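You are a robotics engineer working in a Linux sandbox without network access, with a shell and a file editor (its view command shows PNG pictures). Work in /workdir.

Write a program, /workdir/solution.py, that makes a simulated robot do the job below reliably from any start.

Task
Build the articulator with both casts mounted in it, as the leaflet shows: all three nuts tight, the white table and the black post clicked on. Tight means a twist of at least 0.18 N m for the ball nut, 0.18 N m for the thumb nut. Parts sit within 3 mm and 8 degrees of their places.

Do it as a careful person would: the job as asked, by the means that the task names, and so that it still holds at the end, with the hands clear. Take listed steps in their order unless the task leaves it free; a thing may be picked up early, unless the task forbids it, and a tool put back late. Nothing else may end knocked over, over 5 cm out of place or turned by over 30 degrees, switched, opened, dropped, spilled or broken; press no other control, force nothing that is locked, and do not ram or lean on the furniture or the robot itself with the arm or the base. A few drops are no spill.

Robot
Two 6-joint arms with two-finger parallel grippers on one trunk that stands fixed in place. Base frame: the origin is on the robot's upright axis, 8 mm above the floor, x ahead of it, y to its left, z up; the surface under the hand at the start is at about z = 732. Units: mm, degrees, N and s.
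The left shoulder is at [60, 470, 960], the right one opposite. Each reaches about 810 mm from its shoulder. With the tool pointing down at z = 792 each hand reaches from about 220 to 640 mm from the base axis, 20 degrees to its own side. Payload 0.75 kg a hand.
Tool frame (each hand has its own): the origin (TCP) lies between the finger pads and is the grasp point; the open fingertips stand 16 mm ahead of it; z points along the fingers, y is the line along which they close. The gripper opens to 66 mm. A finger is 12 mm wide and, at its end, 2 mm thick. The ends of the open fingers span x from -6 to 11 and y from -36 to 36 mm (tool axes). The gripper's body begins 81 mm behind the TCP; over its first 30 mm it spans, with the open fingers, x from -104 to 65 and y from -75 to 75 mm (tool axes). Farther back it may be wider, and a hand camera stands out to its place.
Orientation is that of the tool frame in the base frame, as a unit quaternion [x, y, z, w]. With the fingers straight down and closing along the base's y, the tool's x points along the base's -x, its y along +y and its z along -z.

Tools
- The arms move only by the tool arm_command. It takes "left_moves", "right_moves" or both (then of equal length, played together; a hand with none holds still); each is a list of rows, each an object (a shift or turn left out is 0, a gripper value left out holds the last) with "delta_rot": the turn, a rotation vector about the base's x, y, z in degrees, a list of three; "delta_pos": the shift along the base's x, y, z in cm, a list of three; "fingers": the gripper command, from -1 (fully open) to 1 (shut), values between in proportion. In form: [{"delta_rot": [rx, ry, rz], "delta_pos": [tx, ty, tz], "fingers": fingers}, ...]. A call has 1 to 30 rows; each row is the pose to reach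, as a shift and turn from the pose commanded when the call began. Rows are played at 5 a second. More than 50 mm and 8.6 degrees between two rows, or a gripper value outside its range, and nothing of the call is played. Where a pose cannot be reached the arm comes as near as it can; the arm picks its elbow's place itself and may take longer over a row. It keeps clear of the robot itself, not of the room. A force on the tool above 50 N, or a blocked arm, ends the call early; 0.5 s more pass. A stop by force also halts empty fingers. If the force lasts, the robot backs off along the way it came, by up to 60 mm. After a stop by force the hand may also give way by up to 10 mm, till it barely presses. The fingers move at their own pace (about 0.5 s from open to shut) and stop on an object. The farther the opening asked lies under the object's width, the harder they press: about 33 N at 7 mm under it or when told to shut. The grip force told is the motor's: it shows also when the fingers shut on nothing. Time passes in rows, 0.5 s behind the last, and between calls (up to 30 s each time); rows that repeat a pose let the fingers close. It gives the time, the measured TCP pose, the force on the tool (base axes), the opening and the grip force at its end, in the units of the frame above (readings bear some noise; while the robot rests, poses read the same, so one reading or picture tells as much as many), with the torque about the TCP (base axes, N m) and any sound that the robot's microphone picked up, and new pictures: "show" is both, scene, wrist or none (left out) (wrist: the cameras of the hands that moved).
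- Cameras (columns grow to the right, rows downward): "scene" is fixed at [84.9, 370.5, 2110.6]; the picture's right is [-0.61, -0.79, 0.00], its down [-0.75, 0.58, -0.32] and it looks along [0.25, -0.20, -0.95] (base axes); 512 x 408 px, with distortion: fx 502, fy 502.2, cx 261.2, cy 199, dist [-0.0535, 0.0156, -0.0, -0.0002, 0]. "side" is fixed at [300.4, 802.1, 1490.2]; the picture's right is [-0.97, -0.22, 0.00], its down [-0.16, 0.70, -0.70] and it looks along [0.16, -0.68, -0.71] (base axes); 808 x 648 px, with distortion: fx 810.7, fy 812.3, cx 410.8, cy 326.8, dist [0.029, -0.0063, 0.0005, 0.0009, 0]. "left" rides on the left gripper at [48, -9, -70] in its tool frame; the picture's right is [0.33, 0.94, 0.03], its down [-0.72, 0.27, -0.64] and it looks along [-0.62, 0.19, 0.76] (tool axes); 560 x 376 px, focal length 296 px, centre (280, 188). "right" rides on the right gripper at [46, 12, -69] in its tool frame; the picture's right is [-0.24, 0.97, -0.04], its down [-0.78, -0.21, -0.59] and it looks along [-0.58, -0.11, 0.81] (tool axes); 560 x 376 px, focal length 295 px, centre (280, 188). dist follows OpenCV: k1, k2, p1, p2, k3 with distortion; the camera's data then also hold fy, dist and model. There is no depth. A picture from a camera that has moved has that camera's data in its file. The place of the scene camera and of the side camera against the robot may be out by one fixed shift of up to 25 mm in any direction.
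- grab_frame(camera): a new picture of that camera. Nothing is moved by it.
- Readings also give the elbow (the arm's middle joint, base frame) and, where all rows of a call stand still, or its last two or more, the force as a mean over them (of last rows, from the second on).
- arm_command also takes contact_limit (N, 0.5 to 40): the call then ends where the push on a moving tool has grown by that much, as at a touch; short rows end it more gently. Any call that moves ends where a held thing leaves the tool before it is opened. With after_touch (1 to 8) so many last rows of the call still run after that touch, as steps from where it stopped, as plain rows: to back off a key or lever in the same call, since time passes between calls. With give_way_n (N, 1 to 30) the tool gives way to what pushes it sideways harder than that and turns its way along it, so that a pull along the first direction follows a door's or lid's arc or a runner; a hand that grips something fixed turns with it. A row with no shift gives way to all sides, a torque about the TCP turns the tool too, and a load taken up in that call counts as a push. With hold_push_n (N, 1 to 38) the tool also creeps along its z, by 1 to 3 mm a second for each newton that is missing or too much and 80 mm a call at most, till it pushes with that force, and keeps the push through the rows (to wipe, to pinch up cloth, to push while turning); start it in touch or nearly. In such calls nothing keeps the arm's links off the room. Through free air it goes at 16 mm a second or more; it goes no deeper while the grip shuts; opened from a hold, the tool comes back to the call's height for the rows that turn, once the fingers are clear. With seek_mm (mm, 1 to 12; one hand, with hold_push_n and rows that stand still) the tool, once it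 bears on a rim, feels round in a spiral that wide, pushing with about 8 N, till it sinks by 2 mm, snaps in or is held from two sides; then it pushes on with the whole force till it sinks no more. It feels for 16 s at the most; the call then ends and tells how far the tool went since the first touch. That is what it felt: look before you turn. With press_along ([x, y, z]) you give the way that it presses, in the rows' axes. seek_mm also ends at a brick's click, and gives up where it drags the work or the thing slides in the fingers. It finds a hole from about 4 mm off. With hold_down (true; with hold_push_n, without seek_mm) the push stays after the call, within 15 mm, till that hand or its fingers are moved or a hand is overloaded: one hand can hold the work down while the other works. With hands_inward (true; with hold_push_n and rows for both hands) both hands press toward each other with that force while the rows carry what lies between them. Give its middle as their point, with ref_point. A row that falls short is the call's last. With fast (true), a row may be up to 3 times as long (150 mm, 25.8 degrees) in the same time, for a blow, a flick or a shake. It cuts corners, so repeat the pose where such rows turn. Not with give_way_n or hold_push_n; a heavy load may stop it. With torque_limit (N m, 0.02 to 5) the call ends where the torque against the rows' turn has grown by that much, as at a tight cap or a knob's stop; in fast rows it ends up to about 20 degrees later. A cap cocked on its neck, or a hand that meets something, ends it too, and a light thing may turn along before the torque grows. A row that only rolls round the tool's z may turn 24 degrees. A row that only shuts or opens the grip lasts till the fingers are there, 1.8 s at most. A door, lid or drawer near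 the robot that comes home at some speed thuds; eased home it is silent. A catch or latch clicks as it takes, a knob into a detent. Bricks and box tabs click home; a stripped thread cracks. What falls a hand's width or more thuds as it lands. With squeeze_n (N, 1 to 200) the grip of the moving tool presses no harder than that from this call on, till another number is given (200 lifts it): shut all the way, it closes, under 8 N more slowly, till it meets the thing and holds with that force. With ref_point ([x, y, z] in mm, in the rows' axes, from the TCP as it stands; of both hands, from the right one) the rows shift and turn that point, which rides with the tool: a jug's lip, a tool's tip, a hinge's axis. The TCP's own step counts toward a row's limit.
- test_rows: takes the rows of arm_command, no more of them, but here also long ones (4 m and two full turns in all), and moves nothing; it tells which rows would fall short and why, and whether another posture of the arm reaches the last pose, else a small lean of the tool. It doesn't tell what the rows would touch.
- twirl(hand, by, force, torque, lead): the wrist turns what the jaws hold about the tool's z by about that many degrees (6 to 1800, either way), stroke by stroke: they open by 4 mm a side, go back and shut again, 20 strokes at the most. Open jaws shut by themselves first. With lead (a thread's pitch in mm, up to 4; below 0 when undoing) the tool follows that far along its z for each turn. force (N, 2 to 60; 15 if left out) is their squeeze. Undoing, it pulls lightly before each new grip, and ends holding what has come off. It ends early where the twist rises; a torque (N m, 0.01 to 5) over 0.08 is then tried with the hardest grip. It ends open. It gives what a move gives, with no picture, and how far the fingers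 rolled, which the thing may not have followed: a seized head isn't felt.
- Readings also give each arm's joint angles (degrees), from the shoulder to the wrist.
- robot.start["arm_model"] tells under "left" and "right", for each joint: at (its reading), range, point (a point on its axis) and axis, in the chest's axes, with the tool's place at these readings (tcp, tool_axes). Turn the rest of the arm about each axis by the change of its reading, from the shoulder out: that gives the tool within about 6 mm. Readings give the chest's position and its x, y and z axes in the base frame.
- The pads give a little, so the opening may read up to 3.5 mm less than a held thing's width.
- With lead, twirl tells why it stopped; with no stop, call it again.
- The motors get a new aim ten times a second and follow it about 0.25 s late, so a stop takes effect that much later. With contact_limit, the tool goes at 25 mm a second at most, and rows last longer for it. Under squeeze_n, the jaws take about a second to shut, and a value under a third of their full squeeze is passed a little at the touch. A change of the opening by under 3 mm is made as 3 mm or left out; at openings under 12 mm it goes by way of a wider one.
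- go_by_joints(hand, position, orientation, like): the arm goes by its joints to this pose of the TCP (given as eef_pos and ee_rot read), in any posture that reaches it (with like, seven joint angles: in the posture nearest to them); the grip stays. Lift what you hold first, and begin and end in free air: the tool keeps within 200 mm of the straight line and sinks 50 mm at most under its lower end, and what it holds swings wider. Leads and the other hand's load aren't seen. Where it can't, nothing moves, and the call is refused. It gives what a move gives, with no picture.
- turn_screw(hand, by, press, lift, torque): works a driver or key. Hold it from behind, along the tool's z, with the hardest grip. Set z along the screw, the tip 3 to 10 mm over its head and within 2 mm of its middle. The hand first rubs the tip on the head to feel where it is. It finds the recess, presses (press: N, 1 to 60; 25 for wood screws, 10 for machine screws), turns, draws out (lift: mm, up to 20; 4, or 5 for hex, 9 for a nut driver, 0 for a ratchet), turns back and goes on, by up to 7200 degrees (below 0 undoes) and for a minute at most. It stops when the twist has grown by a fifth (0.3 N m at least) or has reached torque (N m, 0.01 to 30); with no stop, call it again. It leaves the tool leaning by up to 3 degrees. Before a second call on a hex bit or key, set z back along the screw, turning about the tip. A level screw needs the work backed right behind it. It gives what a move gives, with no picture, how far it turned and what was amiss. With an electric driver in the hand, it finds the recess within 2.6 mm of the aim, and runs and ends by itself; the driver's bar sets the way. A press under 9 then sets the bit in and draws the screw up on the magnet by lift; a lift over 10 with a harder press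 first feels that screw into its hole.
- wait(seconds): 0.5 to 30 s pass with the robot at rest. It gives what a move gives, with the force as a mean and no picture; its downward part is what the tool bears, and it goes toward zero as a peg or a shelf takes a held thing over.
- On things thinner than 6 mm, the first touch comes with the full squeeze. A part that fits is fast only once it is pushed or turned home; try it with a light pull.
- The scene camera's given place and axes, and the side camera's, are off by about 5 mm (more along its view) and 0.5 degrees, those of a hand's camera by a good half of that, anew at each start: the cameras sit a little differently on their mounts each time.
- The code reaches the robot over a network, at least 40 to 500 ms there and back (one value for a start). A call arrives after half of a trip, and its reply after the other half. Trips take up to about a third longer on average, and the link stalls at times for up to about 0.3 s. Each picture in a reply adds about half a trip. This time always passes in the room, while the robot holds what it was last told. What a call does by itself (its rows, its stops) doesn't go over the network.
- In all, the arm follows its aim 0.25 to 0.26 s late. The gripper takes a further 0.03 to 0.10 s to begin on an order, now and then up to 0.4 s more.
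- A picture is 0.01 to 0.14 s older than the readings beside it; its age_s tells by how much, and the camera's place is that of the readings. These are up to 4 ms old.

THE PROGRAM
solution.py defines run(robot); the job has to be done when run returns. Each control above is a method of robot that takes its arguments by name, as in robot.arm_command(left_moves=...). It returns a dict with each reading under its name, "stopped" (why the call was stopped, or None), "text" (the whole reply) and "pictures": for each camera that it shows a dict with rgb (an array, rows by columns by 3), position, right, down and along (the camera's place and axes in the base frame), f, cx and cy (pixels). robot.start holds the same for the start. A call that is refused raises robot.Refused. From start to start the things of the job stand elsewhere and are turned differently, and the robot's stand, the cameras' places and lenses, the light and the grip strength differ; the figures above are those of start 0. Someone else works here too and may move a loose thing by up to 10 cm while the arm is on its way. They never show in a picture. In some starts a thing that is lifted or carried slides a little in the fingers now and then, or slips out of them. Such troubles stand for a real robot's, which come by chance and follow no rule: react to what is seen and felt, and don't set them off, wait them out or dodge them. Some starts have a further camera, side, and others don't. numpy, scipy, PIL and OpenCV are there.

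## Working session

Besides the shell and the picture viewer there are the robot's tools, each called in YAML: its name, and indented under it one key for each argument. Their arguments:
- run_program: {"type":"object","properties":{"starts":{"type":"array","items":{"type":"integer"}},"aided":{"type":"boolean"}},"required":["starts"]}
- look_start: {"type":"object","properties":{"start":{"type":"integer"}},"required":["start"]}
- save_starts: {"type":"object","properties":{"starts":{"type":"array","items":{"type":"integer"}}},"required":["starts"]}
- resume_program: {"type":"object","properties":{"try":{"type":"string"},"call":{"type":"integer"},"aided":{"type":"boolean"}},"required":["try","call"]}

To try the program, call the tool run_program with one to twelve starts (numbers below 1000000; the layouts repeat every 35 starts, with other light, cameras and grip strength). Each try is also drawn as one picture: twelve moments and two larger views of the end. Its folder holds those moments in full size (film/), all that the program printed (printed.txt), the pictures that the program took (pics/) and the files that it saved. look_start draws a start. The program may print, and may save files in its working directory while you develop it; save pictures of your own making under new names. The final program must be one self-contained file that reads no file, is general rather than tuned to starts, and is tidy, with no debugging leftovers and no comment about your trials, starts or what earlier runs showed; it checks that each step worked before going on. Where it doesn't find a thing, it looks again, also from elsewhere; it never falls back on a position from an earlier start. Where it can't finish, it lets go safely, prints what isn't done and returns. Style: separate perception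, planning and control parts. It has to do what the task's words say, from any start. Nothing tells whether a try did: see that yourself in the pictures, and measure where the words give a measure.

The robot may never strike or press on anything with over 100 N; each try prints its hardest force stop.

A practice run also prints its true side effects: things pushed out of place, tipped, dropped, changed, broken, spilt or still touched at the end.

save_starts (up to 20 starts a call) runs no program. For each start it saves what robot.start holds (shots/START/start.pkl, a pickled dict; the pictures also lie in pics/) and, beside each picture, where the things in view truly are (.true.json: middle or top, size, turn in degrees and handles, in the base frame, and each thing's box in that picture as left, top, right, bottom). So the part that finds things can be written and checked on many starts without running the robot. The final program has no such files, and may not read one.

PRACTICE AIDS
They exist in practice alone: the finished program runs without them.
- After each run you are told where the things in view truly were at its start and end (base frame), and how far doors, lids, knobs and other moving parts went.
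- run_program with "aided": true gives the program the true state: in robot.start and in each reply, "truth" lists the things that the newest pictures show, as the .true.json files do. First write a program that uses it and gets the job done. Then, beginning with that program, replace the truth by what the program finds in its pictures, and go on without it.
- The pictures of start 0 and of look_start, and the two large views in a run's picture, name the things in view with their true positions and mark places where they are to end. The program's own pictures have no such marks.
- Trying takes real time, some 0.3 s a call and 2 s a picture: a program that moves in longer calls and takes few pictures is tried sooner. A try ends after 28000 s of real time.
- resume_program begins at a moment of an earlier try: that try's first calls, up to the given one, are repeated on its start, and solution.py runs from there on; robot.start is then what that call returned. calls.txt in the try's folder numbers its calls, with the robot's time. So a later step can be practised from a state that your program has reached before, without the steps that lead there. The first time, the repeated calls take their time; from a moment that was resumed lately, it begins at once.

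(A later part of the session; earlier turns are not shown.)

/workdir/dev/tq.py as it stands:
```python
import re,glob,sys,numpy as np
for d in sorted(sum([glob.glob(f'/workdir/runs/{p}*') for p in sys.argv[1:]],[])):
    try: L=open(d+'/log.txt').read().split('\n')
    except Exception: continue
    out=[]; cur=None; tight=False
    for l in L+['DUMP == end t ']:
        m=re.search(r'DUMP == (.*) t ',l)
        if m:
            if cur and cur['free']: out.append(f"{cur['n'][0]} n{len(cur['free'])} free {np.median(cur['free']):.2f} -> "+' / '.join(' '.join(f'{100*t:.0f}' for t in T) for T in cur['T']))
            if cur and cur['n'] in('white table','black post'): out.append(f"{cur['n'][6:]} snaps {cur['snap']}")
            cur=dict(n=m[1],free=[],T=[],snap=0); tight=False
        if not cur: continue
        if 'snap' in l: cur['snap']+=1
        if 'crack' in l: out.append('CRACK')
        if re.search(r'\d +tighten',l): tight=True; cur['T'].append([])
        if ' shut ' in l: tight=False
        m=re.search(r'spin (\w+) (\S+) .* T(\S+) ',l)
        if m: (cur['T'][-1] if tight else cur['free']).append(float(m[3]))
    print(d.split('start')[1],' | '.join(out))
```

```bash
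cd /workdir; cat lg; echo; W=200 ./lg 9_start163 30 50; echo ======; W=200 ./lg 9_start164 925 985
```

```text
#!/bin/bash
# lg RUN_START from to [grep -v pattern]
d=$(ls -d /workdir/runs/*$1 | tail -1)
awk -v a=${2:-0} -v b=${3:-9999} '/^ *[0-9]+ /{n=$1} n>=a&&n<=b' $d/log.txt | grep -v "${4:-zzzz}" | sed 's/  */ /g; s/true-bel/d/; s/-0\.0/0/g; s/\.0\([ )]\)/\1/g' | cut -c1-${W:-170}

 32 look frame 0.13 bel (442.3 -32.3 798.9) y-71 t0 | d (2.7 1.3 1.1) y-70 t0
 33 look frame 0.09 bel (442.3 -32.3 798.8) y-71 t0 | d (2.7 1.3 1.2) y-70 t0
 36 settle (0 -1 -1.7)
 37 settle (0.1 -0.3 0.4)
 38 shut 61 F(-10 -11.6 3.8) T0.03 w58.6 tip(445.4 -31.3 753.1)
 40 burden 7.4 F(3.4 5 -16.7) T04 w58.6 tip(408.7 -64.8 756.5)
 40 look frame 0.09 bel (408.2 -63.6 802.9) y-72 t2.7 | d (2.8 1.6 1.1) y-71 t3
 40 put_down
 41 !! stopped in row 6 (right hand): the arm was blocked; the commanded pose is now the measured one 
 41 TROUBLE the right arm was stopped: stopped in row 6 (right hand): the arm was blocked; the commanded pose is now the measured one
 41 recover
 42 put_down
 48 look frame 0.08 bel (532.9 -488.5 838.8) y1 t0.4 | d (4.1 1.5 0.2) y1 t1
 49 look frame 0.08 bel (533 -488.5 812.7) y-0 t0.3 | d (4 1.5 0.3) y0 t1
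======
 928 suspects (400.1 177.5 6) (386.6 125 54.6) (217.1 168.5 6) (430.1 108.5 6)
 932 found 0 bel (345.1 68.8 797.8) y-1 t0.3 | d (36.9 58.2 0.2) y-79 t2
 937 found 0.4 bel (383.7 127 792.7) y0 t0.2 | d (-1.7 0 5.3) y-79 t2
 942 found 0 bel (383.7 127 792.7) y0 t0.2 | d (-1.7 0 5.3) y-79 t2
 946 found 0 bel (383.7 127 792.7) y0 t0.2 | d (4.3 36 5.3) y-66 t2
 946 TROUBLE the incisal pin has been moved
 946 recover
 951 DUMP == incisal pin t 2274.5 real 3411
 951 pick left incisal pin lean -8 tilt -0 q [ -46. 27. 93. -1. 55. -129.]
 952 look incisal pin -0.10 bel (383.7 127 792.7) y0 t0.2 | d (4.3 36 5.3) y-66 t2
 952 search
 957 suspects (390.8 167.2 110) (389.3 167.2 54.6) (216.8 203.2 6) (351.8 77.2 110)
 962 found 0.48 bel (389.5 164.8 790.5) y0 t0 | d (-1.5 -1.8 7.5) y-66 t2
 962 TROUBLE the incisal pin has been moved
 962 recover
 962 DUMP == incisal pin t 2326.8 real 3448
 962 search
 967 suspects (390.5 165.7 110) (389 165.7 54.6) (219.5 204.7 6) (264.5 264.7 14)
 972 found 0.49 bel (389.5 164.4 791.7) y1 t0.5 | d (-1.5 -1.4 6.3) y-66 t2
 972 pick left incisal pin lean -8 tilt 0 q [-49. 25. 97. 14. 55. 115.]
 974 look incisal pin 0.16 bel (389.6 163.9 792.4) y1 t0.4 | d (-1.6 -0.9 5.6) y-66 t2
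 975 look incisal pin 0.28 bel (389.9 162.4 793.2) y1 t0.9 | d (-1.9 0.6 4.8) y-66 t2
 975 settle (0.1 0.4 -2.1)
 977 settle (0.3 -0.5 -0.6)
 978 shut 13.9 F(7.3 -8.3 -0.6) T0.08 w12.9 tip(390.4 163.1 836.1)
 979 burden 0 
 979 look incisal pin 0.26 bel (388.8 162.6 849.8) y2 t1.4 | d (-0.8 1.4 3.2) y-67 t1
 979 insert
 979 hover
 982 look incisal pin 0.32 bel (354.9 -21.3 947.4) y-101 t0.2 | d (-2.9 -0.7 2.6) y-170 t1
 982 look frame 1.29 bel (302.1 -25.6 784.2) y94 t0 | d (-2.1 1.6 -0.2) y95 t0
 983 look incisal pin 0.29 bel (353.2 -21.7 916) y-100 t0.2 | d (-2.2 -0.3 2) y-170 t0
 983 look frame 1.25 bel (302.1 -25.6 784.2) y94 t0 | d (-2.1 1.6 -0.2) y95 t0
 984 settle (-0.1 -0.1 0.4)
```

```bash
cd /workdir/dev; OPENBLAS_NUM_THREADS=1 python tq.py 049
```

```text
162 b n7 free 0.08 -> 5 8 8 6 12 8 9 9 9 7 8 12 / 36 | b n6 free 0.08 -> 30 25 17 17 13 23 36 | table snaps 1 | t n8 free 0.04 -> 30 23 20 11 14 20 38 | post snaps 1
163 b n6 free 0.03 -> 33 | b n6 free 0.03 -> 31 39 | table snaps 1 | t n8 free 0.04 -> 15 15 33 | post snaps 1
164 b n16 free 0.05 ->  | b n7 free 0.04 -> 27 27 37 | b n6 free 0.04 -> 22 18 14 12 5 30 30 42 | table snaps 0 | table snaps 1 | t n8 free 0.04 -> 17 28 26 30 28 22 14 8 2 12 19 28 / 6 6 13 7 21 38 | post snaps 1
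165 b n7 free 0.04 -> 27 34 | b n7 free 0.04 -> 36 | table snaps 1 | t n8 free 0.01 -> 8 8 10 12 12 7 10 11 10 10 11 10 / 10 6 15 25 30 31 33 | post snaps 1
166 b n6 free 0.02 -> 23 29 26 25 25 22 40 | b n6 free 0.03 -> 31 37 | table snaps 1 | t n7 free 0.05 -> 21 23 21 21 33 | post snaps 1
167 b n6 free 0.04 -> 17 18 26 33 | b n6 free 0.07 -> 31 37 | table snaps 1 | t n9 free 0.04 -> 9 1 7 3 5 4 0 5 3 6 0 7 / 32 | post snaps 1
168 b n7 free 0.07 -> 25 28 34 | b n7 free 0.07 -> 32 | table snaps 0 | table snaps 1 | t n7 free 0.02 -> 28 26 22 12 8 20 32 | post snaps 1
169 b n6 free 0.05 -> 30 30 28 25 24 25 39 | b n6 free 0.08 -> 35 | table snaps 0 | table snaps 1 | t n8 free 0.05 -> 39 | post snaps 1
```

```bash
cd /workdir; W=200 ./lg 9_start164 900 930; echo ======; W=200 ./lg 9_start168 600 645; grep -n -i -E "moved|mover|someone|side" runs/049_start164/printed.txt | head; ls runs/049_start164 | grep -v -E "^o|^w|^f[0-9]" | head -40
```

```text
 901 look black post 0.39 bel (494.9 293.5 784.9) y75 t0.2 | d (-2.9 0.5 -1.9) y3 t1
 902 look black post 0.37 bel (494.6 292.6 758.7) y75 t0.2 | d (-2.6 0.4 -1.7) y2 t1
 905 settle (0.1 0.2 0.5)
 906 lower True (1.7 0 1.7) lean -45 tilt -1 F(-11.2 2 9) T02 w11.8 tip(495.3 290.9 747.5)
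 906 let_go
 909 look black post 0.59 bel (496.2 292.3 749.5) y75 t0 | d (-2.2 0.7 -0.5) y2 t0
 909 pick left black post lean 0 tilt 0 q [-24. 40. 89. 6. 51. -36.]
 910 look black post 0.44 bel (496.1 292.1 749.5) y75 t0 | d (-2.1 0.9 -0.5) y2 t0
 911 look black post 0.59 bel (496 292 749.5) y75 t0 | d (-2 1 -0.5) y2 t0
 911 settle (1.3 -0.1 0.1)
 913 settle (0.6 0.1 0.5)
 914 shut 13.1 F(-0.6 -0.9 -0.2) T01 w11.8 tip(496.6 292.1 749.2)
 915 burden 0 
 915 look black post 0.27 bel (496.2 291.5 779.8) y76 t0.1 | d (-1.2 0.5 -0.8) y2 t0
 915 insert
 915 hover
 917 look black post 0.30 bel (247 -30.8 915.1) y-56 t0.1 | d (-3 0.8 -1.1) y-129 t0
 917 look frame 0.50 bel (302.1 -25.7 784.1) y94 t0 | d (-2.1 1.7 -0.1) y95 t0
 918 look black post 0.27 bel (247.2 -29.9 887.4) y-55 t0.1 | d (-3.2 0.9 -1.4) y-128 t0
 918 look frame 0.49 bel (302.1 -25.7 784.1) y94 t0 | d (-2.1 1.7 -0.1) y95 t0
 919 settle (0.3 -0.4 0.8)
 920 !! heard: snap
 920 lower True (0.7 -0.1 1.5) lean 0 tilt 0 F(2.6 -6.8 14.2) T0.08 w11.8 tip(247.4 -31.2 871.7)
 920 let_go
 923 look frame 0.86 bel (302.1 -25.7 784.2) y94 t0 | d (-2.1 1.7 -0.2) y95 t0
 923 look black post 0.38 bel (247.3 -30.3 871.1) y-56 t0.4 | d (-3.3 1.3 -0.1) y-128 t0 inframe (-0.1 54.9 122.6) loc (-0.3 53.6 122.2)
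 923 DUMP == incisal pin t 2119.9 real 3290
 923 pick left incisal pin lean -8 tilt -0 q [-55. 40. 69. 3. 79. -20.]
 924 look incisal pin -0.28 bel (345.1 68.8 797.8) y-1 t0.3 | d (36.9 58.2 0.2) y-80 t2
 924 search
 928 suspects (400.1 177.5 6) (386.6 125 54.6) (217.1 168.5 6) (430.1 108.5 6)
======
 600 settle (-0.4 0.2 0)
 601 lower True (1 -0.2 2.5) lean -1 tilt 0 F(-6.9 -14.8 6.8) T0.04 w11.9 tip(308.5 44.5 874.9)
 602 !! heard: snap
 602 press right 12 F(1.7 3.7 18.6) T0.02 w11.9 tip(308.6 44 873.6)
 602 let_go
 605 look frame 1.06 bel (307.9 -12.4 788.7) y-1 t0 | d (3.1 -1.6 0.3) y-1 t0
 605 look black post 0.42 bel (308.6 44.2 876.1) y44 t0.3 | d (2.4 -2.2 -0.1) y-146 t0 inframe (-1 54.3 121.9) loc (0 55 122.3)
 605 DUMP == incisal pin t 1716.5 real 2832
 605 pick left incisal pin lean 15 tilt 0 q [-45. 23. 98. -18. 49. 58.]
 608 look incisal pin 08 bel (352.8 111.6 802.4) y10 t0.2 | d (-15.8 -3.6 0.6) y-71 t2
 608 search
 613 suspects (332.9 112.4 110) (335.9 110.9 63) (251.9 172.4 6) (338.9 -58.6 68)
 618 found 0.39 bel (335.1 111.4 802.7) y-0 t0.1 | d (1.9 -3.4 0.3) y-71 t2
 623 found 0.34 bel (335.1 111.4 802.5) y0 t0.1 | d (1.9 -3.4 0.5) y-71 t2
 628 found 0.2 bel (335.1 109.9 802.3) y1 t1 | d (1.9 -1.9 0.7) y-71 t2
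 632 found 0 bel (335.1 109.9 802.3) y1 t1 | d (1.9 -1.9 0.7) y-71 t2
 632 TROUBLE the incisal pin has been moved
 632 recover
 637 DUMP == incisal pin t 1879.1 real 2949
 637 pick left incisal pin lean -15 tilt 0 q [-57. 20. 103. 11. 46. 129.]
 638 look incisal pin 0.09 bel (335 111.3 802.8) y-0 t0.1 | d (2 -3.3 0.2) y-71 t2
 639 look incisal pin 0.17 bel (335 111.3 802.8) y-0 t0.2 | d (2 -3.3 0.2) y-71 t2
 639 settle (0.1 0.5 -0.2)
 640 settle (0 0 0.2)
 641 shut 14 F(1.3 -3.8 6.4) T0.03 w12.8 tip(336.7 110.4 847.9)
 642 burden 0 
 642 look incisal pin 0.25 bel (335.8 110.4 857.9) y0 t0.2 | d (1.2 -2.4 0.1) y-72 t2
 642 insert
 642 hover
 645 look incisal pin 0.17 bel (307.4 -64.3 951.2) y-76 t0.3 | d (3.6 -0.7 0.8) y-148 t1
 645 look frame 0.62 bel (307.9 -12.3 788.7) y-1 t0 | d (3.1 -1.7 0.3) y-1 t0
3:Setback: the incisal pin has been moved.
4:Setback: the incisal pin has been moved.
aims.txt
calls.txt
film
film.png
log.txt
pics
printed.txt
s111.pkl
s370.pkl
s488.pkl
s50.pkl
s569.pkl
s583.pkl
s638.pkl
s667.pkl
s67.pkl
s686.pkl
s700.pkl
s716.pkl
s733.pkl
s753.pkl
s84.pkl
s871.pkl
s923.pkl
s951.pkl
s962.pkl
solution.py
survey.pkl
```

```bash
cd /workdir; sed -n 1,200p dev/hx.py
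```

```text
"""dev harness: logging, pickling, resume"""
import sol,pickle,copyreg,time,os,traceback,glob
from sol import *
from PIL import Image
np.set_printoptions(precision=1,suppress=True,linewidth=250)
KIND={'articulator frame':FRAME,'upper arm':ARM,'cross bar':CROSS_BAR,'black mounting plate':BLACK_PLATE,'red mounting plate':RED_PLATE,'wax bite':WAX,'yellow mounted cast':YELLOW_CAST,'blue mounted cast':BLUE_CAST,'pin table':TABLE,'thumb nut':THUMB_NUT,'ball nut':BALL_NUT,'column':COLUMN,'prop post':POST,'incisal pin':PIN}
def kind_of(n): return next(k for k in KIT if k.name==n)
def shape_of(n): return kind_of(n).shape
sol.kind_of=kind_of; sol.shape_of=shape_of; kind_of.__module__=shape_of.__module__='sol'
copyreg.pickle(Kind,lambda k:(kind_of,(k.name,))); copyreg.pickle(Shape,lambda s:(shape_of,(next(k.name for k in KIT if k.shape is s),)))
class S: gw=0; n=0; job=None; depth=0; pic=0; truth=[]; shots=[]
def log(*a): print(f'{S.n:4d}'+' '*S.depth,*a,file=open('log.txt','a'))
def f(v): return '('+' '.join(f'{x:.1f}' for x in v)+')'
def extra(r):
    t=r['text'].split('chest axes')[-1].strip().split('\n')[1:]
    return ' | '.join(l for l in t if l.strip() and not l.startswith(('stopped','stops so far')) and 'mean force' not in l and '.png' not in l and not l.startswith(('pictures','truth')))[:300]
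class Rob:
    def __init__(s,r): s.r=r; s.start=r.start; s.Refused=r.Refused
    def arm_command(s,**kw):
        r=s.r.arm_command(**kw); S.n+=1
        if r.get('pictures') and 'truth' in r: S.truth=r['truth']
        e=extra(r)
        if r['stopped'] or e: log('!!',r['stopped'] or '',e)
        return r
def state(p):
    W=S.job.world; F=W.part(FRAME); P=p.place(); c=carry(W.sized(P),p.shape.centre)
    o=f'bel {f(c)} y{heading(P[:3,0]):.0f} t{angle_between(P[:3,2],UP):.1f}'
    T=[t for t in S.truth if KIND.get(t['name']) is p.kind]
    if T:
        t=min(T,key=lambda t:np.linalg.norm(t['centre']-c)); o+=f" | true-bel {f(t['centre']-c)} y{t['yaw']:.0f} t{t.get('tilt',0):.0f}"
        tf=[t for t in S.truth if KIND.get(t['name']) is FRAME]
        if tf and p.parent is F:
            tf=tf[0]; o+=' inframe '+f((rot_z(tf['yaw']).T@(np.array(t['centre'])-tf['centre'])+(0,0,tf['size'][2]/2-t['size'][2]/2))/W.scale+(F.shape.centre-p.shape.centre)*(1,1,0))
    if p.parent is F: o+=' loc '+f(p.local[:3,3]/W.scale)
    return o
def overlay(arm,parts,tag):
    W=S.job.world; sh=arm.shot(); im=cv2.resize((255*(arm.reply['pictures'][arm.side]['rgb']/255.)**.7).astype(np.uint8),None,fx=2,fy=2,interpolation=cv2.INTER_CUBIC)
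    for p in parts:
        c=Contour(sh.view,p.shape,W.belief.relation(arm.hand.camera,p)[0],W.scale,W.screens(arm.hand,p))
        for u in np.round(c.pixels*2+.5).astype(int): im[u[1]:u[1]+2,u[0]:u[0]+2]=(255,0,255)
    Image.fromarray(im).save(f'o{S.n:04d}_{tag}.jpg',quality=88)
def wrap_(cls,name,after=None,before=None,indent=False):
    fn=getattr(cls,name)
    def g(self,*a,**k):
        if before: before(self,*a,**k)
        S.depth+=indent
        try: r=fn(self,*a,**k)
        except Trouble as e:
            if not hasattr(e,'told'): e.told=1; log('TROUBLE',e)
            raise
        except Exception as e:
            if not hasattr(e,'told'): e.told=1; log('ERROR',traceback.format_exc()[-900:])
            raise
        finally: S.depth-=indent
        if after: after(self,r,*a,**k)
        return r
    setattr(cls,name,g)
def dump(tag):
    j=S.job; A=j.worker.arms.values(); r=next(iter(A)).robot
    for a in A: a.robot=None
    pickle.dump(j,open(f's{S.n}.pkl','wb'))
    for a in A: a.robot=r
    log('DUMP',tag,'t',max(a.reply['time_s'] for a in A),'real',round(time.time()-S.t0))
def ft(a): return f"F{f(a.reply[a.side+'_ft_force'])} T{a.reply[a.side+'_torque'][2]} w{a.opening} tip{f(carry(a.tool,FINGERTIP))}"
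def tool(T): return f'lean {np.degrees(np.arctan2(-T[2,0],-T[2,2])):.0f} tilt {np.degrees(np.arcsin(T[2,1])):.0f}'
def install():
    for n in ('search','put_down','hover','insert','push_home','touch','screw','recover','let_go','tighten','tour','poke'):
        if hasattr(Worker,n): wrap_(Worker,n,before=lambda s,*a,n=n,**k:log(n),indent=True)
    wrap_(Worker,'pick',before=lambda s,a,p,g:log('pick',a.side,p.kind.name,tool(p.place()@g.tool),'q',a.hand.joints_for(p.place()@g.tool).round()),indent=True)
    wrap_(Worker,'look',lambda s,r,a,p,*_,**k:(log(f'look {p.kind.name} {r:.2f}',state(p)),overlay(a,[p]+s.world.riders(p)+[q for q in [s.world.load(a.side)] if q and p is s.frame],p.kind.name.split()[0])))
    def law(s,r,a,*_,**k):
        p=s.world.load(a.side); log('work',r,state(s.frame),*(['\n'+' '*(9+S.depth),state(p)] if p else [])); overlay(a,[s.frame]+[q for q in s.world.parts if q is p or q.parent is s.frame],'work')
    def rec(W,sh,p):
        a=S.job.worker.arms[sh.side]; pickle.dump((W,(a.side,a.reply['pictures'][a.side],a.joints,a.ways,a.opening),W.kit.index(p),S.truth),open(f'w{S.n:04d}_{W.kit.index(p)}.pkl','wb'))
    wrap_(World,'watch',before=rec)
    def fa(F,p,shots,area): pickle.dump((F,p,[(s.side,s.view.raw,s.joints,s.ways,s.opening) for s in shots],area,S.truth),open(f'f{S.n:04d}.pkl','wb'))
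    wrap_(Finder,'suspects',lambda F,r,*_:log('suspects',*map(f,r)),fa); wrap_(Finder,'find_frame',lambda F,r,*_:log('found',r,state(S.job.frame)),lambda F,s,a:fa(F,None,s,a))
    wrap_(Finder,'find_tumbled',lambda F,r,p,*_:log('found',round(r,2),state(p)),fa); wrap_(View,'__init__',lambda v,r,p:setattr(v,'raw',p))
    wrap_(Arm,'wiggle',lambda a,r,*_:log('wiggled',ft(a)),lambda a,*_:log('wiggle',ft(a)))
    wrap_(Worker,'lower',lambda s,r,a,pl,*_,**k:log('lower',r,f(s.world.load(a.side).place()[:3,3]-pl()[:3,3]),tool(a.tool),ft(a)))
    wrap_(Worker,'close_on',before=lambda s,a,p,g:setattr(S,'gw',g.width)); wrap_(Arm,'grip',lambda a,r,o,**k:log('shut',round(S.gw,1),ft(a)) if o==0 and k else 0)
    wrap_(Arm,'settle',lambda a,r,g,p,*_,**k:log('settle',f(a.miss(g,p))))
    wrap_(Arm,'press',lambda a,r,F,*_,**k:log('press',a.side,F,ft(a)))
    wrap_(Arm,'spin',lambda a,r,*_,**k:log('spin',r,round(a.joints[5]),ft(a)))
    wrap_(Arm,'play',lambda a,r,*_,**k:print(S.n,int(a.side=='left'),int(r),*np.round([*a.aim,*a.joints,*a.reply[a.side+'_ft_force'],*a.reply[a.side+'_torque'],a.burden,a.reply['time_s']],2),file=open('aims.txt','a')))
    wrap_(Arm,'start_afresh',before=lambda a:log('ASTRAY',a.side,a.aim-a.slack_aim(),a.joints.round())); wrap_(Arm,'tug',lambda a,r:log('tug',r,ft(a)))
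    wrap_(Arm,'lift',lambda a,r,*_:log('burden',round(a.burden,1),ft(a) if a.pace<.3 else ''))
    wrap_(Job,'advance',before=lambda j:dump('== '+j.steps_left[0].kind.name))
    wrap_(Arm,'shot',lambda a,r:S.shots.append((a.side,a.reply['pictures'][a.side],a.joints,a.ways,a.opening)) if not S.job.worker.planner else 0)
    def sv(s,r): pickle.dump((S.start,S.shots),open('survey.pkl','wb')); S.shots=[]; __import__('ctypes').CDLL(None).malloc_trim(0); log('scale',round(s.world.scale,3),'bench',round(s.world.bench_height,1),*[a.hand.arm.errors[:6] for a in s.arms.values()])
    wrap_(Worker,'survey',sv)
def inject(chance,seed,kinds=None):
    """opens the fingers part way through a flight with a load"""
    rng=np.random.default_rng(seed); fly=Worker.fly; done=set()
    def g(w,a,goal,*r,**k):
        p=w.world.load(a.side)
        if p and p not in done and p is not w.frame and (kinds is None or p.kind in kinds):
            done.add(p)
            if rng.uniform()<chance:
                w.park(a.partner); path=w.planner.flight(a.side,a.tool,goal); aims=[q+a.lead(q,np.zeros(6)) for q in path]
                rows=[x for pr in zip([a.aim,*aims],aims) for x in a.rows_between(*pr,a.pace)]; n=min(len(rows),int(rng.integers(3,11))); rows=(rows+rows[-1:]*2)[:n+2]; o=forward(a.side,a.aim)
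                mv=[dict(delta_pos=((t[:3,3]-o[:3,3])/10).tolist(),delta_rot=np.degrees(to_twist(pose(t[:3,:3]@o[:3,:3].T))[3:]).tolist(),**({'fingers':-1} if i>=n-1 else {})) for i,t in enumerate(forward(a.side,q) for q in rows)]
                rp=a.robot.arm_command(**{a.side+'_moves':mv}); a.take_reply(rp); a.aim=a.slack_aim() if rp['stopped'] else rows[-1]; a.grip(0)
                log('INJECTED',p.kind.name,f(p.place()[:3,3])); raise Trouble('injected drop of '+p.kind.name)
        return fly(w,a,goal,*r,**k)
    Worker.fly=g
def main(robot,steps=99):
    S.t0=time.time(); install(); R=Rob(robot); S.start=robot.start; init=Job.__init__
    def make(j,r):
        S.job=j
        if robot.start['time_s']>1:
            fn=open('/workdir/dev/resume.txt').read().strip(); S.n=int(os.path.basename(fn)[1:-4]); vars(j).update(vars(pickle.load(open(fn,'rb'))))
            for a in j.worker.arms.values(): a.robot=r
            for p in j.world.kit: p.clingy=getattr(p,'clingy',False)
        else: init(j,r)
    Job.__init__=make
    def stop(j,p,st):
        if len(j.mounted)>=steps or os.path.exists('/workdir/STOP'): raise KeyboardInterrupt
    wrap_(Job,'mount',before=stop)
    try: sol.run(R); log('END',len(S.job.mounted),'real',round(time.time()-S.t0))
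    except KeyboardInterrupt: dump('stop')
    except Exception: log('CRASH',traceback.format_exc()[-1200:]); print('CRASH')
    if S.shots: pickle.dump((S.start,S.shots),open('survey.pkl','wb'))
```

```bash
cd /workdir; cat src/7_plan.py
```

```text
# ======================================================================================
# Planning
# ======================================================================================

@dataclass
class Step:
    """A line of the leaflet: a part goes to its seat, which it meets `entry` mm before it is down."""

    kind: Kind
    seat: tuple  # in the frame's axes
    entry: float
    fastening: str = ""
    guide: Kind = FRAME  # the part that it has to be lined up with


STEPS = (Step(COLUMN, (-53.4, 54.4, 15.3), 85.0),
         Step(COLUMN, (53.4, 54.4, 15.3), 85.0),
         Step(CROSS_BAR, (0.0, 54.4, 80.3), 19.0),
         Step(BALL_NUT, (-53.4, 54.4, 90.8), 8.0, "screw"),
         Step(BALL_NUT, (53.4, 54.4, 90.8), 8.0, "screw"),
         Step(BLACK_PLATE, (0.0, 0.0, 14.5), 6.0),
         Step(TABLE, (0.0, -54.6, 14.5), 7.0, "click"),
         Step(YELLOW_CAST, (0.0, 0.0, 24.5), 6.0),
         Step(WAX, (0.0, 0.0, 56.8), 5.0),
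         Step(BLUE_CAST, (0.0, 0.0, 63.8), 5.0),
         Step(RED_PLATE, (0.0, 0.0, 99.4), 7.0, guide=BLUE_CAST),
         Step(ARM, (0.0, 0.0, 109.2), 20.0, guide=RED_PLATE),
         Step(THUMB_NUT, (0.0, 0.0, 119.0), 9.0, "screw", ARM),
         Step(POST, (0.0, 54.4, 122.0), 9.0, "click", ARM),
         Step(PIN, (0.0, -54.4, 28.3), 94.5, guide=ARM))


@dataclass
class Hold:
    """How an upright part is taken."""

    lines: list  # along which the fingers can close, the best first: the width, x, y and the tool's yaw
    tips: float  # how far up its sides the fingertips are
    top: float  # where the sides end
    tilts: tuple = (0,)
    squeeze: float = 200.0
    lift: float = 30.0  # straight up, to get it clear
    pace: float = 0.6  # the share of an empty hand's pace at which it is carried
    offset: float = 0.0  # it is best taken this far toward the camera's side, so that both its ends show
    shallows: tuple = (1,)  # with a 0 here, a tilted finger may reach past its underside where there is room


def all_round(width):
    return [(width, 0, 0, yaw) for yaw in range(0, 180, 15)]


def arch_lines(width):
    return [(width, 0, 0.5, 0), (width + 11.5, 11.5, 0.5, -32), (width + 11.5, -11.5, 0.5, 32)]


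SLANTS = (0, -5, 5, -10, 10, -14, 14, -18, 18, -24, 24, -30, 30, -36, 36)
HOLDS = {FRAME: Hold([(59.8, 0, 0, yaw) for yaw in (90, 70, 110)] + [(41.8, 0, -33, 90)], 3.0, 13.3, pace=0.27),
         COLUMN: Hold(all_round(19.4), 45.0, 65.0),
         CROSS_BAR: Hold([(21.4, x, 0, 0) for x in (0, -19, 19, -30, 30)],
                         1.2, 9.6, SLANTS, offset=19.0, shallows=(0, 1)),
         BALL_NUT: Hold(all_round(25.0), 2.0, 9.3, (0, -13, 13)),
         BLACK_PLATE: Hold(all_round(52.0), 2.0, 9.6),
         TABLE: Hold(all_round(29.0), 3.0, 12.5, (0, -13, 13)),
         YELLOW_CAST: Hold(arch_lines(47.8), 12.0, 22.3, SLANTS[:9]),
         WAX: Hold(arch_lines(46.0), 1.0, 8.6, SLANTS[:7], squeeze=12.0),
         BLUE_CAST: Hold(arch_lines(47.4), 14.0, 25.0, SLANTS[:9]),
         RED_PLATE: Hold(all_round(52.0), 2.0, 9.2),
         ARM: Hold([(27.0, 0, y, 90) for y in (22, 5, -12)] + [(25.4, x, 54.4, 0) for x in (-27, 27)],
                   1.5, 9.6, SLANTS[:9]),
         THUMB_NUT: Hold(all_round(25.0), 5.0, 14.4, (0, -13, 13)),
         POST: Hold(all_round(13.2), 14.0, 26.6),
         PIN: Hold(all_round(14.0), 98.0, 109.0, lift=55.0)}
LEANS = (0, -8, 8, -15, 15, -22, 22, -30, 30, 38, 45, 49)
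NUT_PAD = np.array([2.2, 0.0, 17.0])  # the point of the fingertips that lies on the axis of a nut

JOINT_RANGE = np.array([[-110, -45, 27, -125, 18, -168], [110, 68, 168, 125, 123, 168]])
JOINT_EASE = np.array([[-90, -30, 45, -70, 35, -150], [90, 60, 150, 70, 110, 150]])
OTHER = {"left": "right", "right": "left"}
RELAY_COST = 12.0  # of putting a part down on the way and taking it anew
CRUISES = ((40, 595), (85, 590), (125, 585), (160, 575), (195, 565), (230, 540), (270, 520))  # height, farthest reach
BACK_ROW = 590.0  # tall things may stand farther ahead than this
HEAVING_REACH = 525.0  # with its hand farther out than this, a shoulder may be too weak to raise the frame
SOLE = np.array([spot for spot in level_grid(np.array(FRAME.shape.bounds)[:, :2], 6.0).reshape(-1, 3) + 5 * UP
                 if any(solid.distance(spot[None]) < 2 for solid in FRAME.shape.solids)])


def strain(joints):
    """A cost that grows toward the joints' stops, the stretched elbow and the straight wrist."""
    beyond = np.maximum(*[(joints - ease) / (limit - ease) for ease, limit in zip(JOINT_EASE, JOINT_RANGE)]).clip(0)
    return np.where(beyond < 1, 3 * beyond ** 2, np.inf).sum(axis=-1)


def tremor(joints, step):
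    """A cost on a stretched arm, whose hand shakes, for a step that builds on the loose stack of casts."""
    return ((58 - joints[..., 2]).clip(0) / 5) ** 2 * bool(step and step.guide is not FRAME)


@cache
def gripper_balls(opening):
    """Balls that fill the fingers, the gripper's body, its two cameras and the wrist: x, y, z and radius."""
    balls = [(0, y, -103, 27) for y in range(-57, 58, 19)] + [(0, 0, z, 45) for z in (-135, -165, -200)]
    balls += [(47, y, -78, 20) for y in (-10, 10)] + [(35, 0, -102, 27), (-82, 0, -108, 32)]
    balls += [(-42, y, -108, 28) for y in (-16, 16)] + [(x, y, -86, 8) for x in (-23, 23) for y in (-70, -48, 48, 70)]
    for z in (16, 14, 11, 7, 2, -4, -11, -19, -28, -37, -46, -57, -68, -78):
        back, front, inner, outer = (np.interp(-z, (-17, 16, 45, 80), edge) for edge in
                                     ((-1.8, -12, -21, -26), (8.2, 14, 25, 14), (0.1, 3.2, 6, 8), (1.7, 16, 31, 25)))
        radius = min((outer - inner) / 2, 6.0)
        balls += [(x, side * (opening / 2 + y), z, radius) for x in np.linspace(back + radius, front - radius, 4)
                  for y in {inner + radius, outer - radius} for side in (-1, 1)]
    return np.array(balls, float)


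@dataclass
class Grasp:
    tool: np.ndarray  # in the part's axes
    width: float
    cost: float

    @property
    def opening(self):
        return min(round(self.width) + 15, FULL_OPENING)


@cache
def upright_grasps(kind, scale):
    """The ways to take an upright part, leaning about the line that the fingers close along or tilting across it."""
    hold, result = HOLDS[kind], []
    ways = product(hold.lines, (0, 180), LEANS, hold.tilts, hold.shallows)
    for (width, *spot, yaw), flip, lean, tilt, shallow in ways:
        rotation, slant = pointing_down(yaw + flip) @ rot_x(tilt) @ rot_y(-lean), abs(np.sin(np.radians(tilt)))
        rise = shallow * np.clip(hold.top - 3 - hold.tips - slant * width / 2, 0, 20 * slant)
        tips = hold.tips + 5 * abs(rotation[2, 0]) + rise
        depth = max(0.0, min(6.0, (hold.top - tips) / 2))
        tip = scale * np.array([*spot, tips]) - depth * rotation[:, 2] * (1, 1, 0) / rotation[2, 2]
        ideal = np.add(hold.lines[0][:3], (0, *-hold.offset * rot_z(yaw + flip)[:2, 0]))
        cost = (lean / 26) ** 2 + (tilt / 8) ** 2 + rise / 2 + np.abs((width, *spot) - ideal) @ (0.6, 0.05, 0.05)
        grasp = Grasp(pose(rotation, tip - rotation @ FINGERTIP), scale * width, cost)
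        body = gripper_balls(grasp.opening)
        body = body[body[:, 2] < -30]
        if min((solid.distance(carry(grasp.tool, body[:, :3])) - body[:, 3]).min() for solid in kind.shape.solids) > 3:
            result.append(grasp)
    return result


def nearest(parts, place):
    return min(parts, key=lambda part: np.linalg.norm((part.place() - place)[:3, 3]))


@dataclass
class Leg:
    """One hand takes a part and puts it at a place, turned there to one of its twins."""

    cost: float = np.inf
    side: str = None
    grasp: Grasp = None
    place: np.ndarray = None
    twin: np.ndarray = None


class Obstacles:
    """What a hand has to keep clear of, with the parts at given places."""

    def __init__(self, bench, layout, solids=()):
        self.bench, self.solids, self.known = bench, [*bench.solids, *solids], {}
        self.bodies = [(part.shape, invert(bench.world.sized(place))) for part, place in layout.items()]

    def gaps(self, points, radii, far):
        """How far balls stay from each of the obstacles that are near them."""
        bench = self.bench
        heights = np.where(radii > 8, bench.read(bench.broad_heights, points), bench.read(bench.heights, points))
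        gaps = [(points[:, 2] - radii - heights - bench.world.bench_height).min()]
        gaps += [(solid.distance(points) - radii).min() for solid in self.solids]
        for shape, back in self.bodies:
            local = carry(back, points)
            near = np.maximum(shape.bounds[0] - local, local - shape.bounds[1]).max(axis=1) < far + radii
            if near.any():
                gaps.append(min((solid.distance(local[near]) - radii[near]).min() for solid in shape.solids))
        return np.array(gaps)

    def crowding(self, tool, opening):
        """A cost that grows as a hand nears something at a pose or on its way back out of it."""
        key = np.rint(tool * (100, 100, 100, 1)).astype(int).tobytes(), opening
            balls = gripper_balls(opening)
            points, large = carry(tool, balls[:, :3]), balls[:, 3] > 8
            way_out = [points[large] - back * tool[:3, 2] for back in (28, 55)]
            gaps = self.gaps(np.vstack([points + 3 * UP, *way_out]), np.append(balls[:, 3], [balls[large, 3]] * 2), 12)
            cost = np.sum((12 - gaps).clip(0) / 16 + (5 - gaps).clip(0) ** 2 / 3 + 5 * (-gaps).clip(0))
            self.known[key] = np.inf if gaps.min() < -9 else cost


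class Planner:
    """Chooses grasps, relays, the place to build at and the ways through the air."""

    def __init__(self, world, bench):
        self.world, self.bench = world, bench
        self.setbacks = []  # the tool poses at which the present step has gone wrong

    def layout(self, without=None):
        return {part: part.place() for part in self.world.parts if part is not without}

    # ---- Grasps ----

    def grasps(self, kind, place):
        """The ways to take a part that lies at a place."""
        if not upright(place):
            return self.odd_grasps(kind, place)
        return upright_grasps(kind, round(self.world.scale, 2))

    def odd_grasps(self, kind, place):
        """The ways to take a part that lies on its side or on its head: across its main body."""
        body = kind.shape.body
        corners = self.world.scale * body.corners
        above = self.world.scale * (body.centre - kind.shape.corners) @ place[2, :3]
        along = heading(place[:3, 2] if abs(place[2, 2]) < (0.8 if kind.period else 0.95) else place[:3, 0])
        turns, result = range(0, 360, 15 if abs(place[2, 2]) > 0.95 and not kind.period else 90), []
        for turn, tilt, lean in product(turns, SLANTS[:11], LEANS):
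            level = place[:3, :3].T @ pointing_down(along + turn, lean)
            rotation = level @ rot_x(tilt)
            width, askew = np.ptp(corners @ rotation[:, 1]), wrap(angle_between(rotation[:, 1], UP), 90)
            give = max(0.0, width - np.ptp(corners @ level[:, 1])) / 2  # a part taken askew turns as the fingers shut
            if width < FULL_OPENING - 6 and abs(askew) < max(12, abs(tilt) + 1):
                room = above.max() - 1.5 - 5 * abs(np.sin(np.radians(lean)))
                depth = np.clip(room / np.cos(np.radians(lean)), 2.5, 5.0)
                tool = pose(rotation, self.world.scale * body.centre - rotation @ (FINGERTIP - depth * UP))
                result.append(Grasp(tool, width - give, (lean / 45) ** 2 + (tilt / 10) ** 2 + (askew / 8) ** 2 + give))
        return result

    def wariness(self, tools):
        """A cost on tool poses like those at which the step has gone wrong, so that it is tried in another way."""
        return sum(5 * np.exp(-np.sum((tools - other)[..., :3, :3] ** 2, axis=(-2, -1)) / 0.3
                              - np.sum((tools - other)[..., :2, 3] ** 2, axis=-1) / 30 ** 2) for other in self.setbacks)

    def leg(self, part, start, place, obstacles, sides=SHOULDER, step=None):
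        """The best way to take a part from one place to another in one go."""
        grasps = self.grasps(part.kind, start)
        if step and (step.fastening == "screw" or step.kind is POST):
            grasps = [grasp for grasp in grasps if grasp.tool[2, 2] < -0.999]
        tools, turns = np.array([grasp.tool for grasp in grasps]).reshape(-1, 4, 4), twins(part.kind)
        own = np.array([grasp.cost for grasp in grasps]) * (5 if part.kind is PIN else 2 if step else 1)
        picks, puts, best = start @ tools, (place @ turns)[:, None] @ tools, Leg()
        own = own + self.wariness(picks) + self.wariness(puts)
        for side in sides:
            hand = self.world.hands[side]
            costs = own + strain(hand.joints_for(picks)) + np.where(puts[..., 2, 2] < -0.64, 0, np.inf)
            if part.kind is FRAME:
                hands = (self.drag(side, start) @ picks @ shift(z=-110))[:, :2, 3]
                costs += ((np.linalg.norm(hands - SHOULDER[side][:2], axis=1) - HEAVING_REACH).clip(0) / 9) ** 2
            some = np.nonzero(costs < np.inf)
            down, up = (hand.joints_for(shift(z=rise) @ puts[some]) for rise in (0, step.entry + 10 if step else 10))
            costs[some] += np.maximum(strain(down), strain(up)) + tremor(down, step)
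            for turn, index in zip(*np.unravel_index(np.argsort(costs, axis=None), costs.shape)):
                cost, grasp = costs[turn, index], grasps[index]
                if cost >= best.cost - 1.5:
                    break
                cost += obstacles.crowding(picks[index], grasp.opening)
                if cost < best.cost:
                    cost += obstacles.crowding(puts[turn, index], round(grasp.width) + 6)
                if cost < best.cost:
                    best = Leg(cost, side, grasp, place, turns[turn])
        return best

    def taking_cost(self, part, start, obstacles):
        """What it costs to take a part up at a place, wherever it is to go."""
        grasps, least = self.grasps(part.kind, start), np.inf
        picks = start @ np.array([grasp.tool for grasp in grasps]).reshape(-1, 4, 4)
        strains = np.min([strain(hand.joints_for(picks)) for hand in self.world.hands.values()], axis=0)
        costs = strains + [grasp.cost for grasp in grasps]
        for index in np.argsort(costs):
            if costs[index] >= least - 1.5:
                break
            least = min(least, costs[index] + obstacles.crowding(picks[index], grasps[index].opening))
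        return least

    def drag(self, side, start):
        """The slide over bare bench that brings the frame from a place to where a hand can lift it."""
        room, inward = self.bench.room(self.layout(self.world.part(FRAME))), (SHOULDER[side] - start[:3, 3]) * (1, 1, 0)
        ways = np.array([rot_z(yaw) @ unit(inward) for yaw in range(-60, 61, 10)])
        slides = ways[:, None] * np.arange(0, 130, 5)[:, None]
< truncated lines 283-297 >
...  result.append(spots[cell] + self.world.bench_height * UP)
                costs[np.linalg.norm(spots - spots[cell], axis=-1) < 55] = np.inf
        return result

    def way(self, part, start, seat, obstacles, sides, step, spots, relays=2, early=None):
        """The first leg of the best way to a seat with so many relays at most, and that way's whole cost.

        The leg to the first stop may be gone ahead of time, among the `early` obstacles."""
        first = self.leg(part, start, seat, obstacles, sides, step) if upright(start) or part.kind is PIN else Leg()
        least = first.cost
        for (released, settled, drawback), spot in product(self.stops(part, start, relays), spots):
            if least < RELAY_COST * (1 if upright(settled) else 2) + drawback + 4:
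                break
            leg = self.leg(part, start, resting(part.shape, released, spot, self.world.scale), early or obstacles)
            cost = leg.cost + RELAY_COST + drawback
            if cost < least:
                place = resting(part.shape, settled, spot, self.world.scale)
                cost += self.way(part, place, seat, obstacles, sides, step, [spot], 0 if upright(settled) else 1)[1]
            if cost < least:
                first, least = leg, cost
        return first, least

    @staticmethod
    def stops(part, start, relays):
        """How a part can be put down on its way: its posture as it is let go and as it then settles, and a cost."""
        yaws, stops = range(0, part.kind.period or 1, 30), []
        if relays and start[2, 2] > -0.8 and part.kind is not PIN:
            stops += [(rot_z(yaw), rot_z(yaw), 0) for yaw in yaws]
        if relays > 1 and not upright(start):
            width, height = np.ptp(part.shape.body.corners, axis=0)[1:]
            brink = np.degrees(np.arctan2(width, height)) - 20  # a slant from which it falls upright
            stops += [(rot_z(yaw) @ rot_x(-brink), rot_z(yaw), 6) for yaw in range(0, 360, 45) if brink > 30]
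            stops += [(rot_z(yaw) @ rot_x(-90), rot_z(yaw) @ rot_x(-90), 0) for yaw in range(0, 360, 45)]
        return stops

    def next_leg(self, part, seat, sides=SHOULDER, step=None):
        layout = self.layout(part)
        obstacles, spots = Obstacles(self.bench, layout), self.relay_spots(part, layout)
        return self.way(part, part.place(), seat, obstacles, sides, step, spots)

    def fits(self, side, place):
        """Whether a hand can put what it holds at a place."""
        part, hand = self.world.load(side), self.world.hands[side]
        tool = place @ invert(part.local)
        reached = np.abs(hand.joints_near(tool) - hand.joints_for(tool)).max() < 0.1
        return reached and Obstacles(self.bench, self.layout(part)).crowding(tool, round(hand.opening) + 3) < 60

    def way_out(self, part):
        """How far a part in a hand has to go straight up to be clear of whatever it may be stuck on or in."""
        over_frame = invert(self.world.part(FRAME).place()) @ part.place()
        return max([20.0] + [step.seat[2] + step.entry + 12 - over_frame[2, 3] for step in STEPS
                             if step.kind is part.kind and np.linalg.norm(over_frame[:2, 3] - step.seat[:2]) < 12])

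    def put_away(self, side):
        """A place on the bare bench where a hand can stand what it holds, or else lay it."""
        part, hand = self.world.load(side), self.world.hands[side]
        layout, rotation = self.layout(part), part.place()[:3, :3]
        lying = Rotation.align_vectors([rotation[:, 2] * (1, 1, 0) + 1e-6], [rotation[:, 2]])[0].as_matrix() @ rotation
        obstacles, best = Obstacles(self.bench, layout), (np.inf, None)
        postures = ((np.inf if part.kind is PIN else 0, np.eye(3)), (100, lying), (200, rotation))
        for (drawback, posture), spot, yaw in product(postures, self.relay_spots(part, layout), range(0, 360, 30)):
            place = resting(part.shape, rot_z(yaw) @ posture, spot, self.world.scale)
            tool = place @ invert(part.local)
            cost = strain(hand.joints_for(tool)) + drawback
            if cost < best[0] and tool[2, 2] < -0.55:
                cost += obstacles.crowding(tool, round(hand.opening) + 9)
                best = min(best, (cost, place), key=lambda way: way[0])
        return best[1]

    # ---- Pressing ----

    def poke(self, sides, point, obstacles, lean_cost):
        """The cost, hand and tool pose with which shut fingertips press best on a point."""
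        yaws, leans = np.array(list(product(range(0, 360, 15), (0, -8, 8, -16, 16, -24, 24, -32, 32)))).T
        tools = np.array([pose(rotation, point + 5 * abs(rotation[2, 0]) * UP - rotation @ FINGERTIP)
                          for rotation in map(pointing_down, yaws, leans)])
        best = np.inf, None, None
        for side in sides:
            costs = lean_cost * (leans / 16) ** 2 + strain(self.world.hands[side].joints_for(tools))
            for index in np.argsort(costs):
                if costs[index] >= best[0] - 1.0:
                    break
                cost = costs[index] + obstacles.crowding(tools[index], 0)
                best = min(best, (cost, side, tools[index]), key=lambda way: way[0])
        return best

    @staticmethod
    def sweep(side, seat):
        """The room that a hand and its forearm take up while they turn a nut."""
        x, y, z = seat[:3, 3]
        joints = chain(side, inverse(side, pose(pointing_down(0), (x, y, z + 25))))[1]
        forearm = Solid(*[ring(60, joint[2] + rise, *joint[:2], 8) for joint in joints[2:4] for rise in (-55, 55)])
        return [forearm, drum(95, z + 65, z + 170, x, y, 12), drum(122, z + 100, z + 190, x, y, 12)]

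    def brace(self, side, frame, seat, layout):
        """How the other hand holds the frame down while this one turns a nut."""
        point = carry(self.world.sized(frame), np.array([0.0, -36.0, 13.3]))
        return self.poke([OTHER[side]], point, Obstacles(self.bench, layout, self.sweep(side, seat)), 0.3)

    def screwing_sides(self, step, frame, layout):
        """The hands that can turn a step's nut, each with its cost."""
        seat, costs = self.seat(step, frame), {}
        for side, hand in self.world.hands.items():
            outward = pointing_down(heading(seat[:3, 3] - SHOULDER[side]))
            joints = hand.joints_for(pose(outward, seat[:3, 3] + 45 * UP))
            cost = 4 * strain(joints)
            if cost < np.inf and step.kind is BALL_NUT:
                cost += self.brace(side, frame, seat, layout)[0]
            if cost < 28:
                costs[side] = cost + tremor(joints, step)
        return {side: cost for side, cost in costs.items() if cost < min(costs.values()) + 5}

    # ---- The place to build at ----

    def seat(self, step, frame):
        return frame @ shift(*self.world.scale * np.array(step.seat))

    def rehearse(self, frame):
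        """Goes through the steps with the frame at a place.

        Gives each step with its part, its seat, the other parts' places by then and the hands that can do it."""
        layout, loose = {**self.layout(), self.world.part(FRAME): frame}, self.world.parts
        for step in STEPS:
            seat = self.seat(step, frame)
            part = nearest([part for part in loose if part.kind is step.kind], seat)
            loose.remove(part)
            del layout[part]
            screwed = step.fastening == "screw"
            sides = self.screwing_sides(step, frame, layout) if screwed else dict.fromkeys(SHOULDER, 0)
            yield step, part, seat, layout, sides
            layout[part] = seat

    def building_cost(self, frame, limit, rough):
        """What the steps would cost with the frame at a place, counted only up to a limit.

        A rough count takes the stops of a relay to be easy."""
        total = 0.0
        for step, part, seat, layout, sides in self.rehearse(frame):
            start, obstacles = part.place(), Obstacles(self.bench, layout)
            cost = self.leg(part, start, seat, obstacles, sides, step).cost if upright(start) else np.inf
            if cost > RELAY_COST + 4 and rough:
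                putting = self.leg(part, shift(z=60) @ seat, seat, obstacles, sides, step).cost
                cost = min(cost, RELAY_COST + putting + min(100, self.taking_cost(part, start, obstacles)))
            elif cost > RELAY_COST + 4:
                cost = min(200, self.way(part, start, seat, obstacles, sides, step, self.relay_spots(part, layout))[1])
            total += cost + min(sides.values(), default=np.inf)
            if total >= limit:
                return np.inf
        return total

    def clearings(self):
        """The parts that the growing articulator would hem in, each with a leg that takes it elsewhere now."""
        for step, part, seat, layout, sides in self.rehearse(self.world.part(FRAME).place()):
            start, now, later = part.place(), Obstacles(self.bench, self.layout(part)), Obstacles(self.bench, layout)
            if self.taking_cost(part, start, later) > self.taking_cost(part, start, now) + RELAY_COST:
                spots = self.relay_spots(part, self.layout(part))
                leg = self.way(part, start, seat, later, sides, step, spots, early=now)[0]
                if leg.side and leg.place is not seat:
                    yield part, leg

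    def clear_places(self, layout):
        """Places with room for the frame, those first from which the hands reach its nuts best."""
        room, options = self.bench.room(layout), []
        spots = self.bench.spots[::4, ::4].reshape(-1, 3) + self.world.bench_height * UP
        spots = spots[(spots[:, 0] < 560) & (np.abs(spots[:, 1]) < 330) & (self.bench.read(room, spots) > 35)]
        nuts = np.array([step.seat for step in STEPS if step.fastening == "screw"])
        for yaw in range(0, 360, 15):
            margin = self.bench.read(room, spots[:, None] + self.world.scale * SOLE @ rot_z(yaw).T).min(axis=1)
            reaches = np.array([np.linalg.norm((spots[:, None] + nuts @ rot_z(yaw).T - shoulder)[..., :2], axis=-1)
                                for shoulder in SHOULDER.values()])
            costs = 3 * (reaches.min(axis=0).max(axis=1) - 525).clip(0) + reaches[..., -1].max(axis=0).clip(545)
            costs += np.where(margin > 8, 1.5 * (35 - margin).clip(0), np.inf)
            for _ in range(3):
                options.append((costs.min(), pose(rot_z(yaw), spots[costs.argmin()])))
                costs[np.linalg.norm(spots - spots[costs.argmin()], axis=1) < 50] = np.inf
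        return [place for cost, place in sorted(options, key=lambda option: option[0]) if cost < np.inf]

    def site(self):
        """Where the frame should stand for the hands to build on it, or None if it stands well."""
        frame = self.world.part(FRAME)
        obstacles = Obstacles(self.bench, self.layout(frame))
        ranked = [(self.building_cost(frame.place(), np.inf, True), 0.0, None)]
        for place in self.clear_places(self.layout(frame)):
            limit = min(option[0] for option in ranked) + 25
            if len(ranked) > 24 and limit < np.inf:
                break
            moving = RELAY_COST + min(self.leg(frame, frame.place(), place, obstacles).cost,
                                      2 * RELAY_COST + self.leg(frame, place, place, obstacles).cost)
            building = self.building_cost(place, limit - moving, True) if moving < limit else np.inf
            ranked.append((moving + building, moving, place))
        best, least = None, np.inf
        for rough, moving, place in sorted(ranked, key=lambda option: option[0])[:8]:
            if rough < least - 12:
                cost = moving + self.building_cost(frame.place() if place is None else place, least - moving, False)
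                if cost < least:
                    best, least = place, cost
        return best

    # ---- Ways through the air ----

    def flight(self, side, start, goal, solids=()):
        """The postures that take a hand up, across above all that is in the way, and down."""
        hand, load, balls = self.world.hands[side], self.world.load(side), gripper_balls(FULL_OPENING)
        if load:
            corners = carry(self.world.sized(load.local), load.shape.points[::max(1, len(load.shape.points) // 80)])
            balls = np.vstack([balls, np.column_stack([corners, np.full(len(corners), 4.0)])])
        obstacles = Obstacles(self.bench, self.layout(load), solids)

        def lifted(tool, share, cruise, reach):
            rise = max(0.0, self.world.bench_height + cruise - (carry(tool, balls[:, :3])[:, 2] - balls[:, 3]).min())
            reach += np.clip(np.linalg.norm(hand.span(tool)) - reach, 0, 602 - reach) * (1 - share ** 2)
            return hand.joints_near(shift(z=share * rise) @ tool, reach)

        best = -np.inf, None
        for cruise, reach in CRUISES[0 if load else 1:]:
            up, down = ([lifted(tool, share, cruise, reach) for share in (0.3, 0.65, 1.0)] for tool in (start, goal))
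            count = int(np.abs((down[-1] - up[-1]) / (4.5, 6, 8, 8, 8, 8)).max()) + 2
            across = [lifted(hand.tool_at(mix), 1.0, cruise, reach) for mix in np.linspace(up[-1], down[-1], count)]
            tools = map(hand.tool_at, across)
            gap = min(obstacles.gaps(carry(tool, balls[:, :3]), balls[:, 3], 25).min() for tool in tools)
            if gap > best[0]:
                best = gap, [*up, *across[1:-1], *down[::-1], hand.joints_near(goal)]
            if gap > 22:
                break
        path = best[1]
        return [joints for joints, after in zip(path, path[1:]) if np.abs(after - joints).max() > 0.3] + path[-1:]

    def viewpoints(self, target, distances):
        """Three hands and tool poses whose cameras see the bench around a point from different sides."""
        obstacles, options, chosen = Obstacles(self.bench, self.layout()), [], []
        free = [side for side in SHOULDER if not self.world.load(side)]
        for side, yaw, lean, distance in product(free, range(0, 360, 30), (-30, -15, 0, 15, 30), distances):
            hand, rotation = self.world.hands[side], pointing_down(yaw, lean)
            eye = hand.camera.local[:3, 3]
            sight = rotation @ unit(FINGERTIP + (20, 0, 0) - eye)
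            tool = pose(rotation, target - distance * sight - rotation @ eye)
            cost = strain(hand.joints_for(tool)) + ((lean + 12) / 25) ** 2 + distance / 60
            if cost < np.inf and tool[0, 3] < BACK_ROW and obstacles.crowding(shift(z=-25) @ tool, FULL_OPENING) < 1:
                options.append((cost, side, tool))
        while options and len(chosen) < 3:
            _, side, tool = min(options, key=lambda option: option[0])
            chosen.append((side, tool))
            options = [(cost + 2 * (other != side) + 6 * max(0, view[:3, 0] @ tool[:3, 0]), other, view)
                       for cost, other, view in options]
        return sorted(chosen, key=lambda choice: choice[0])
```

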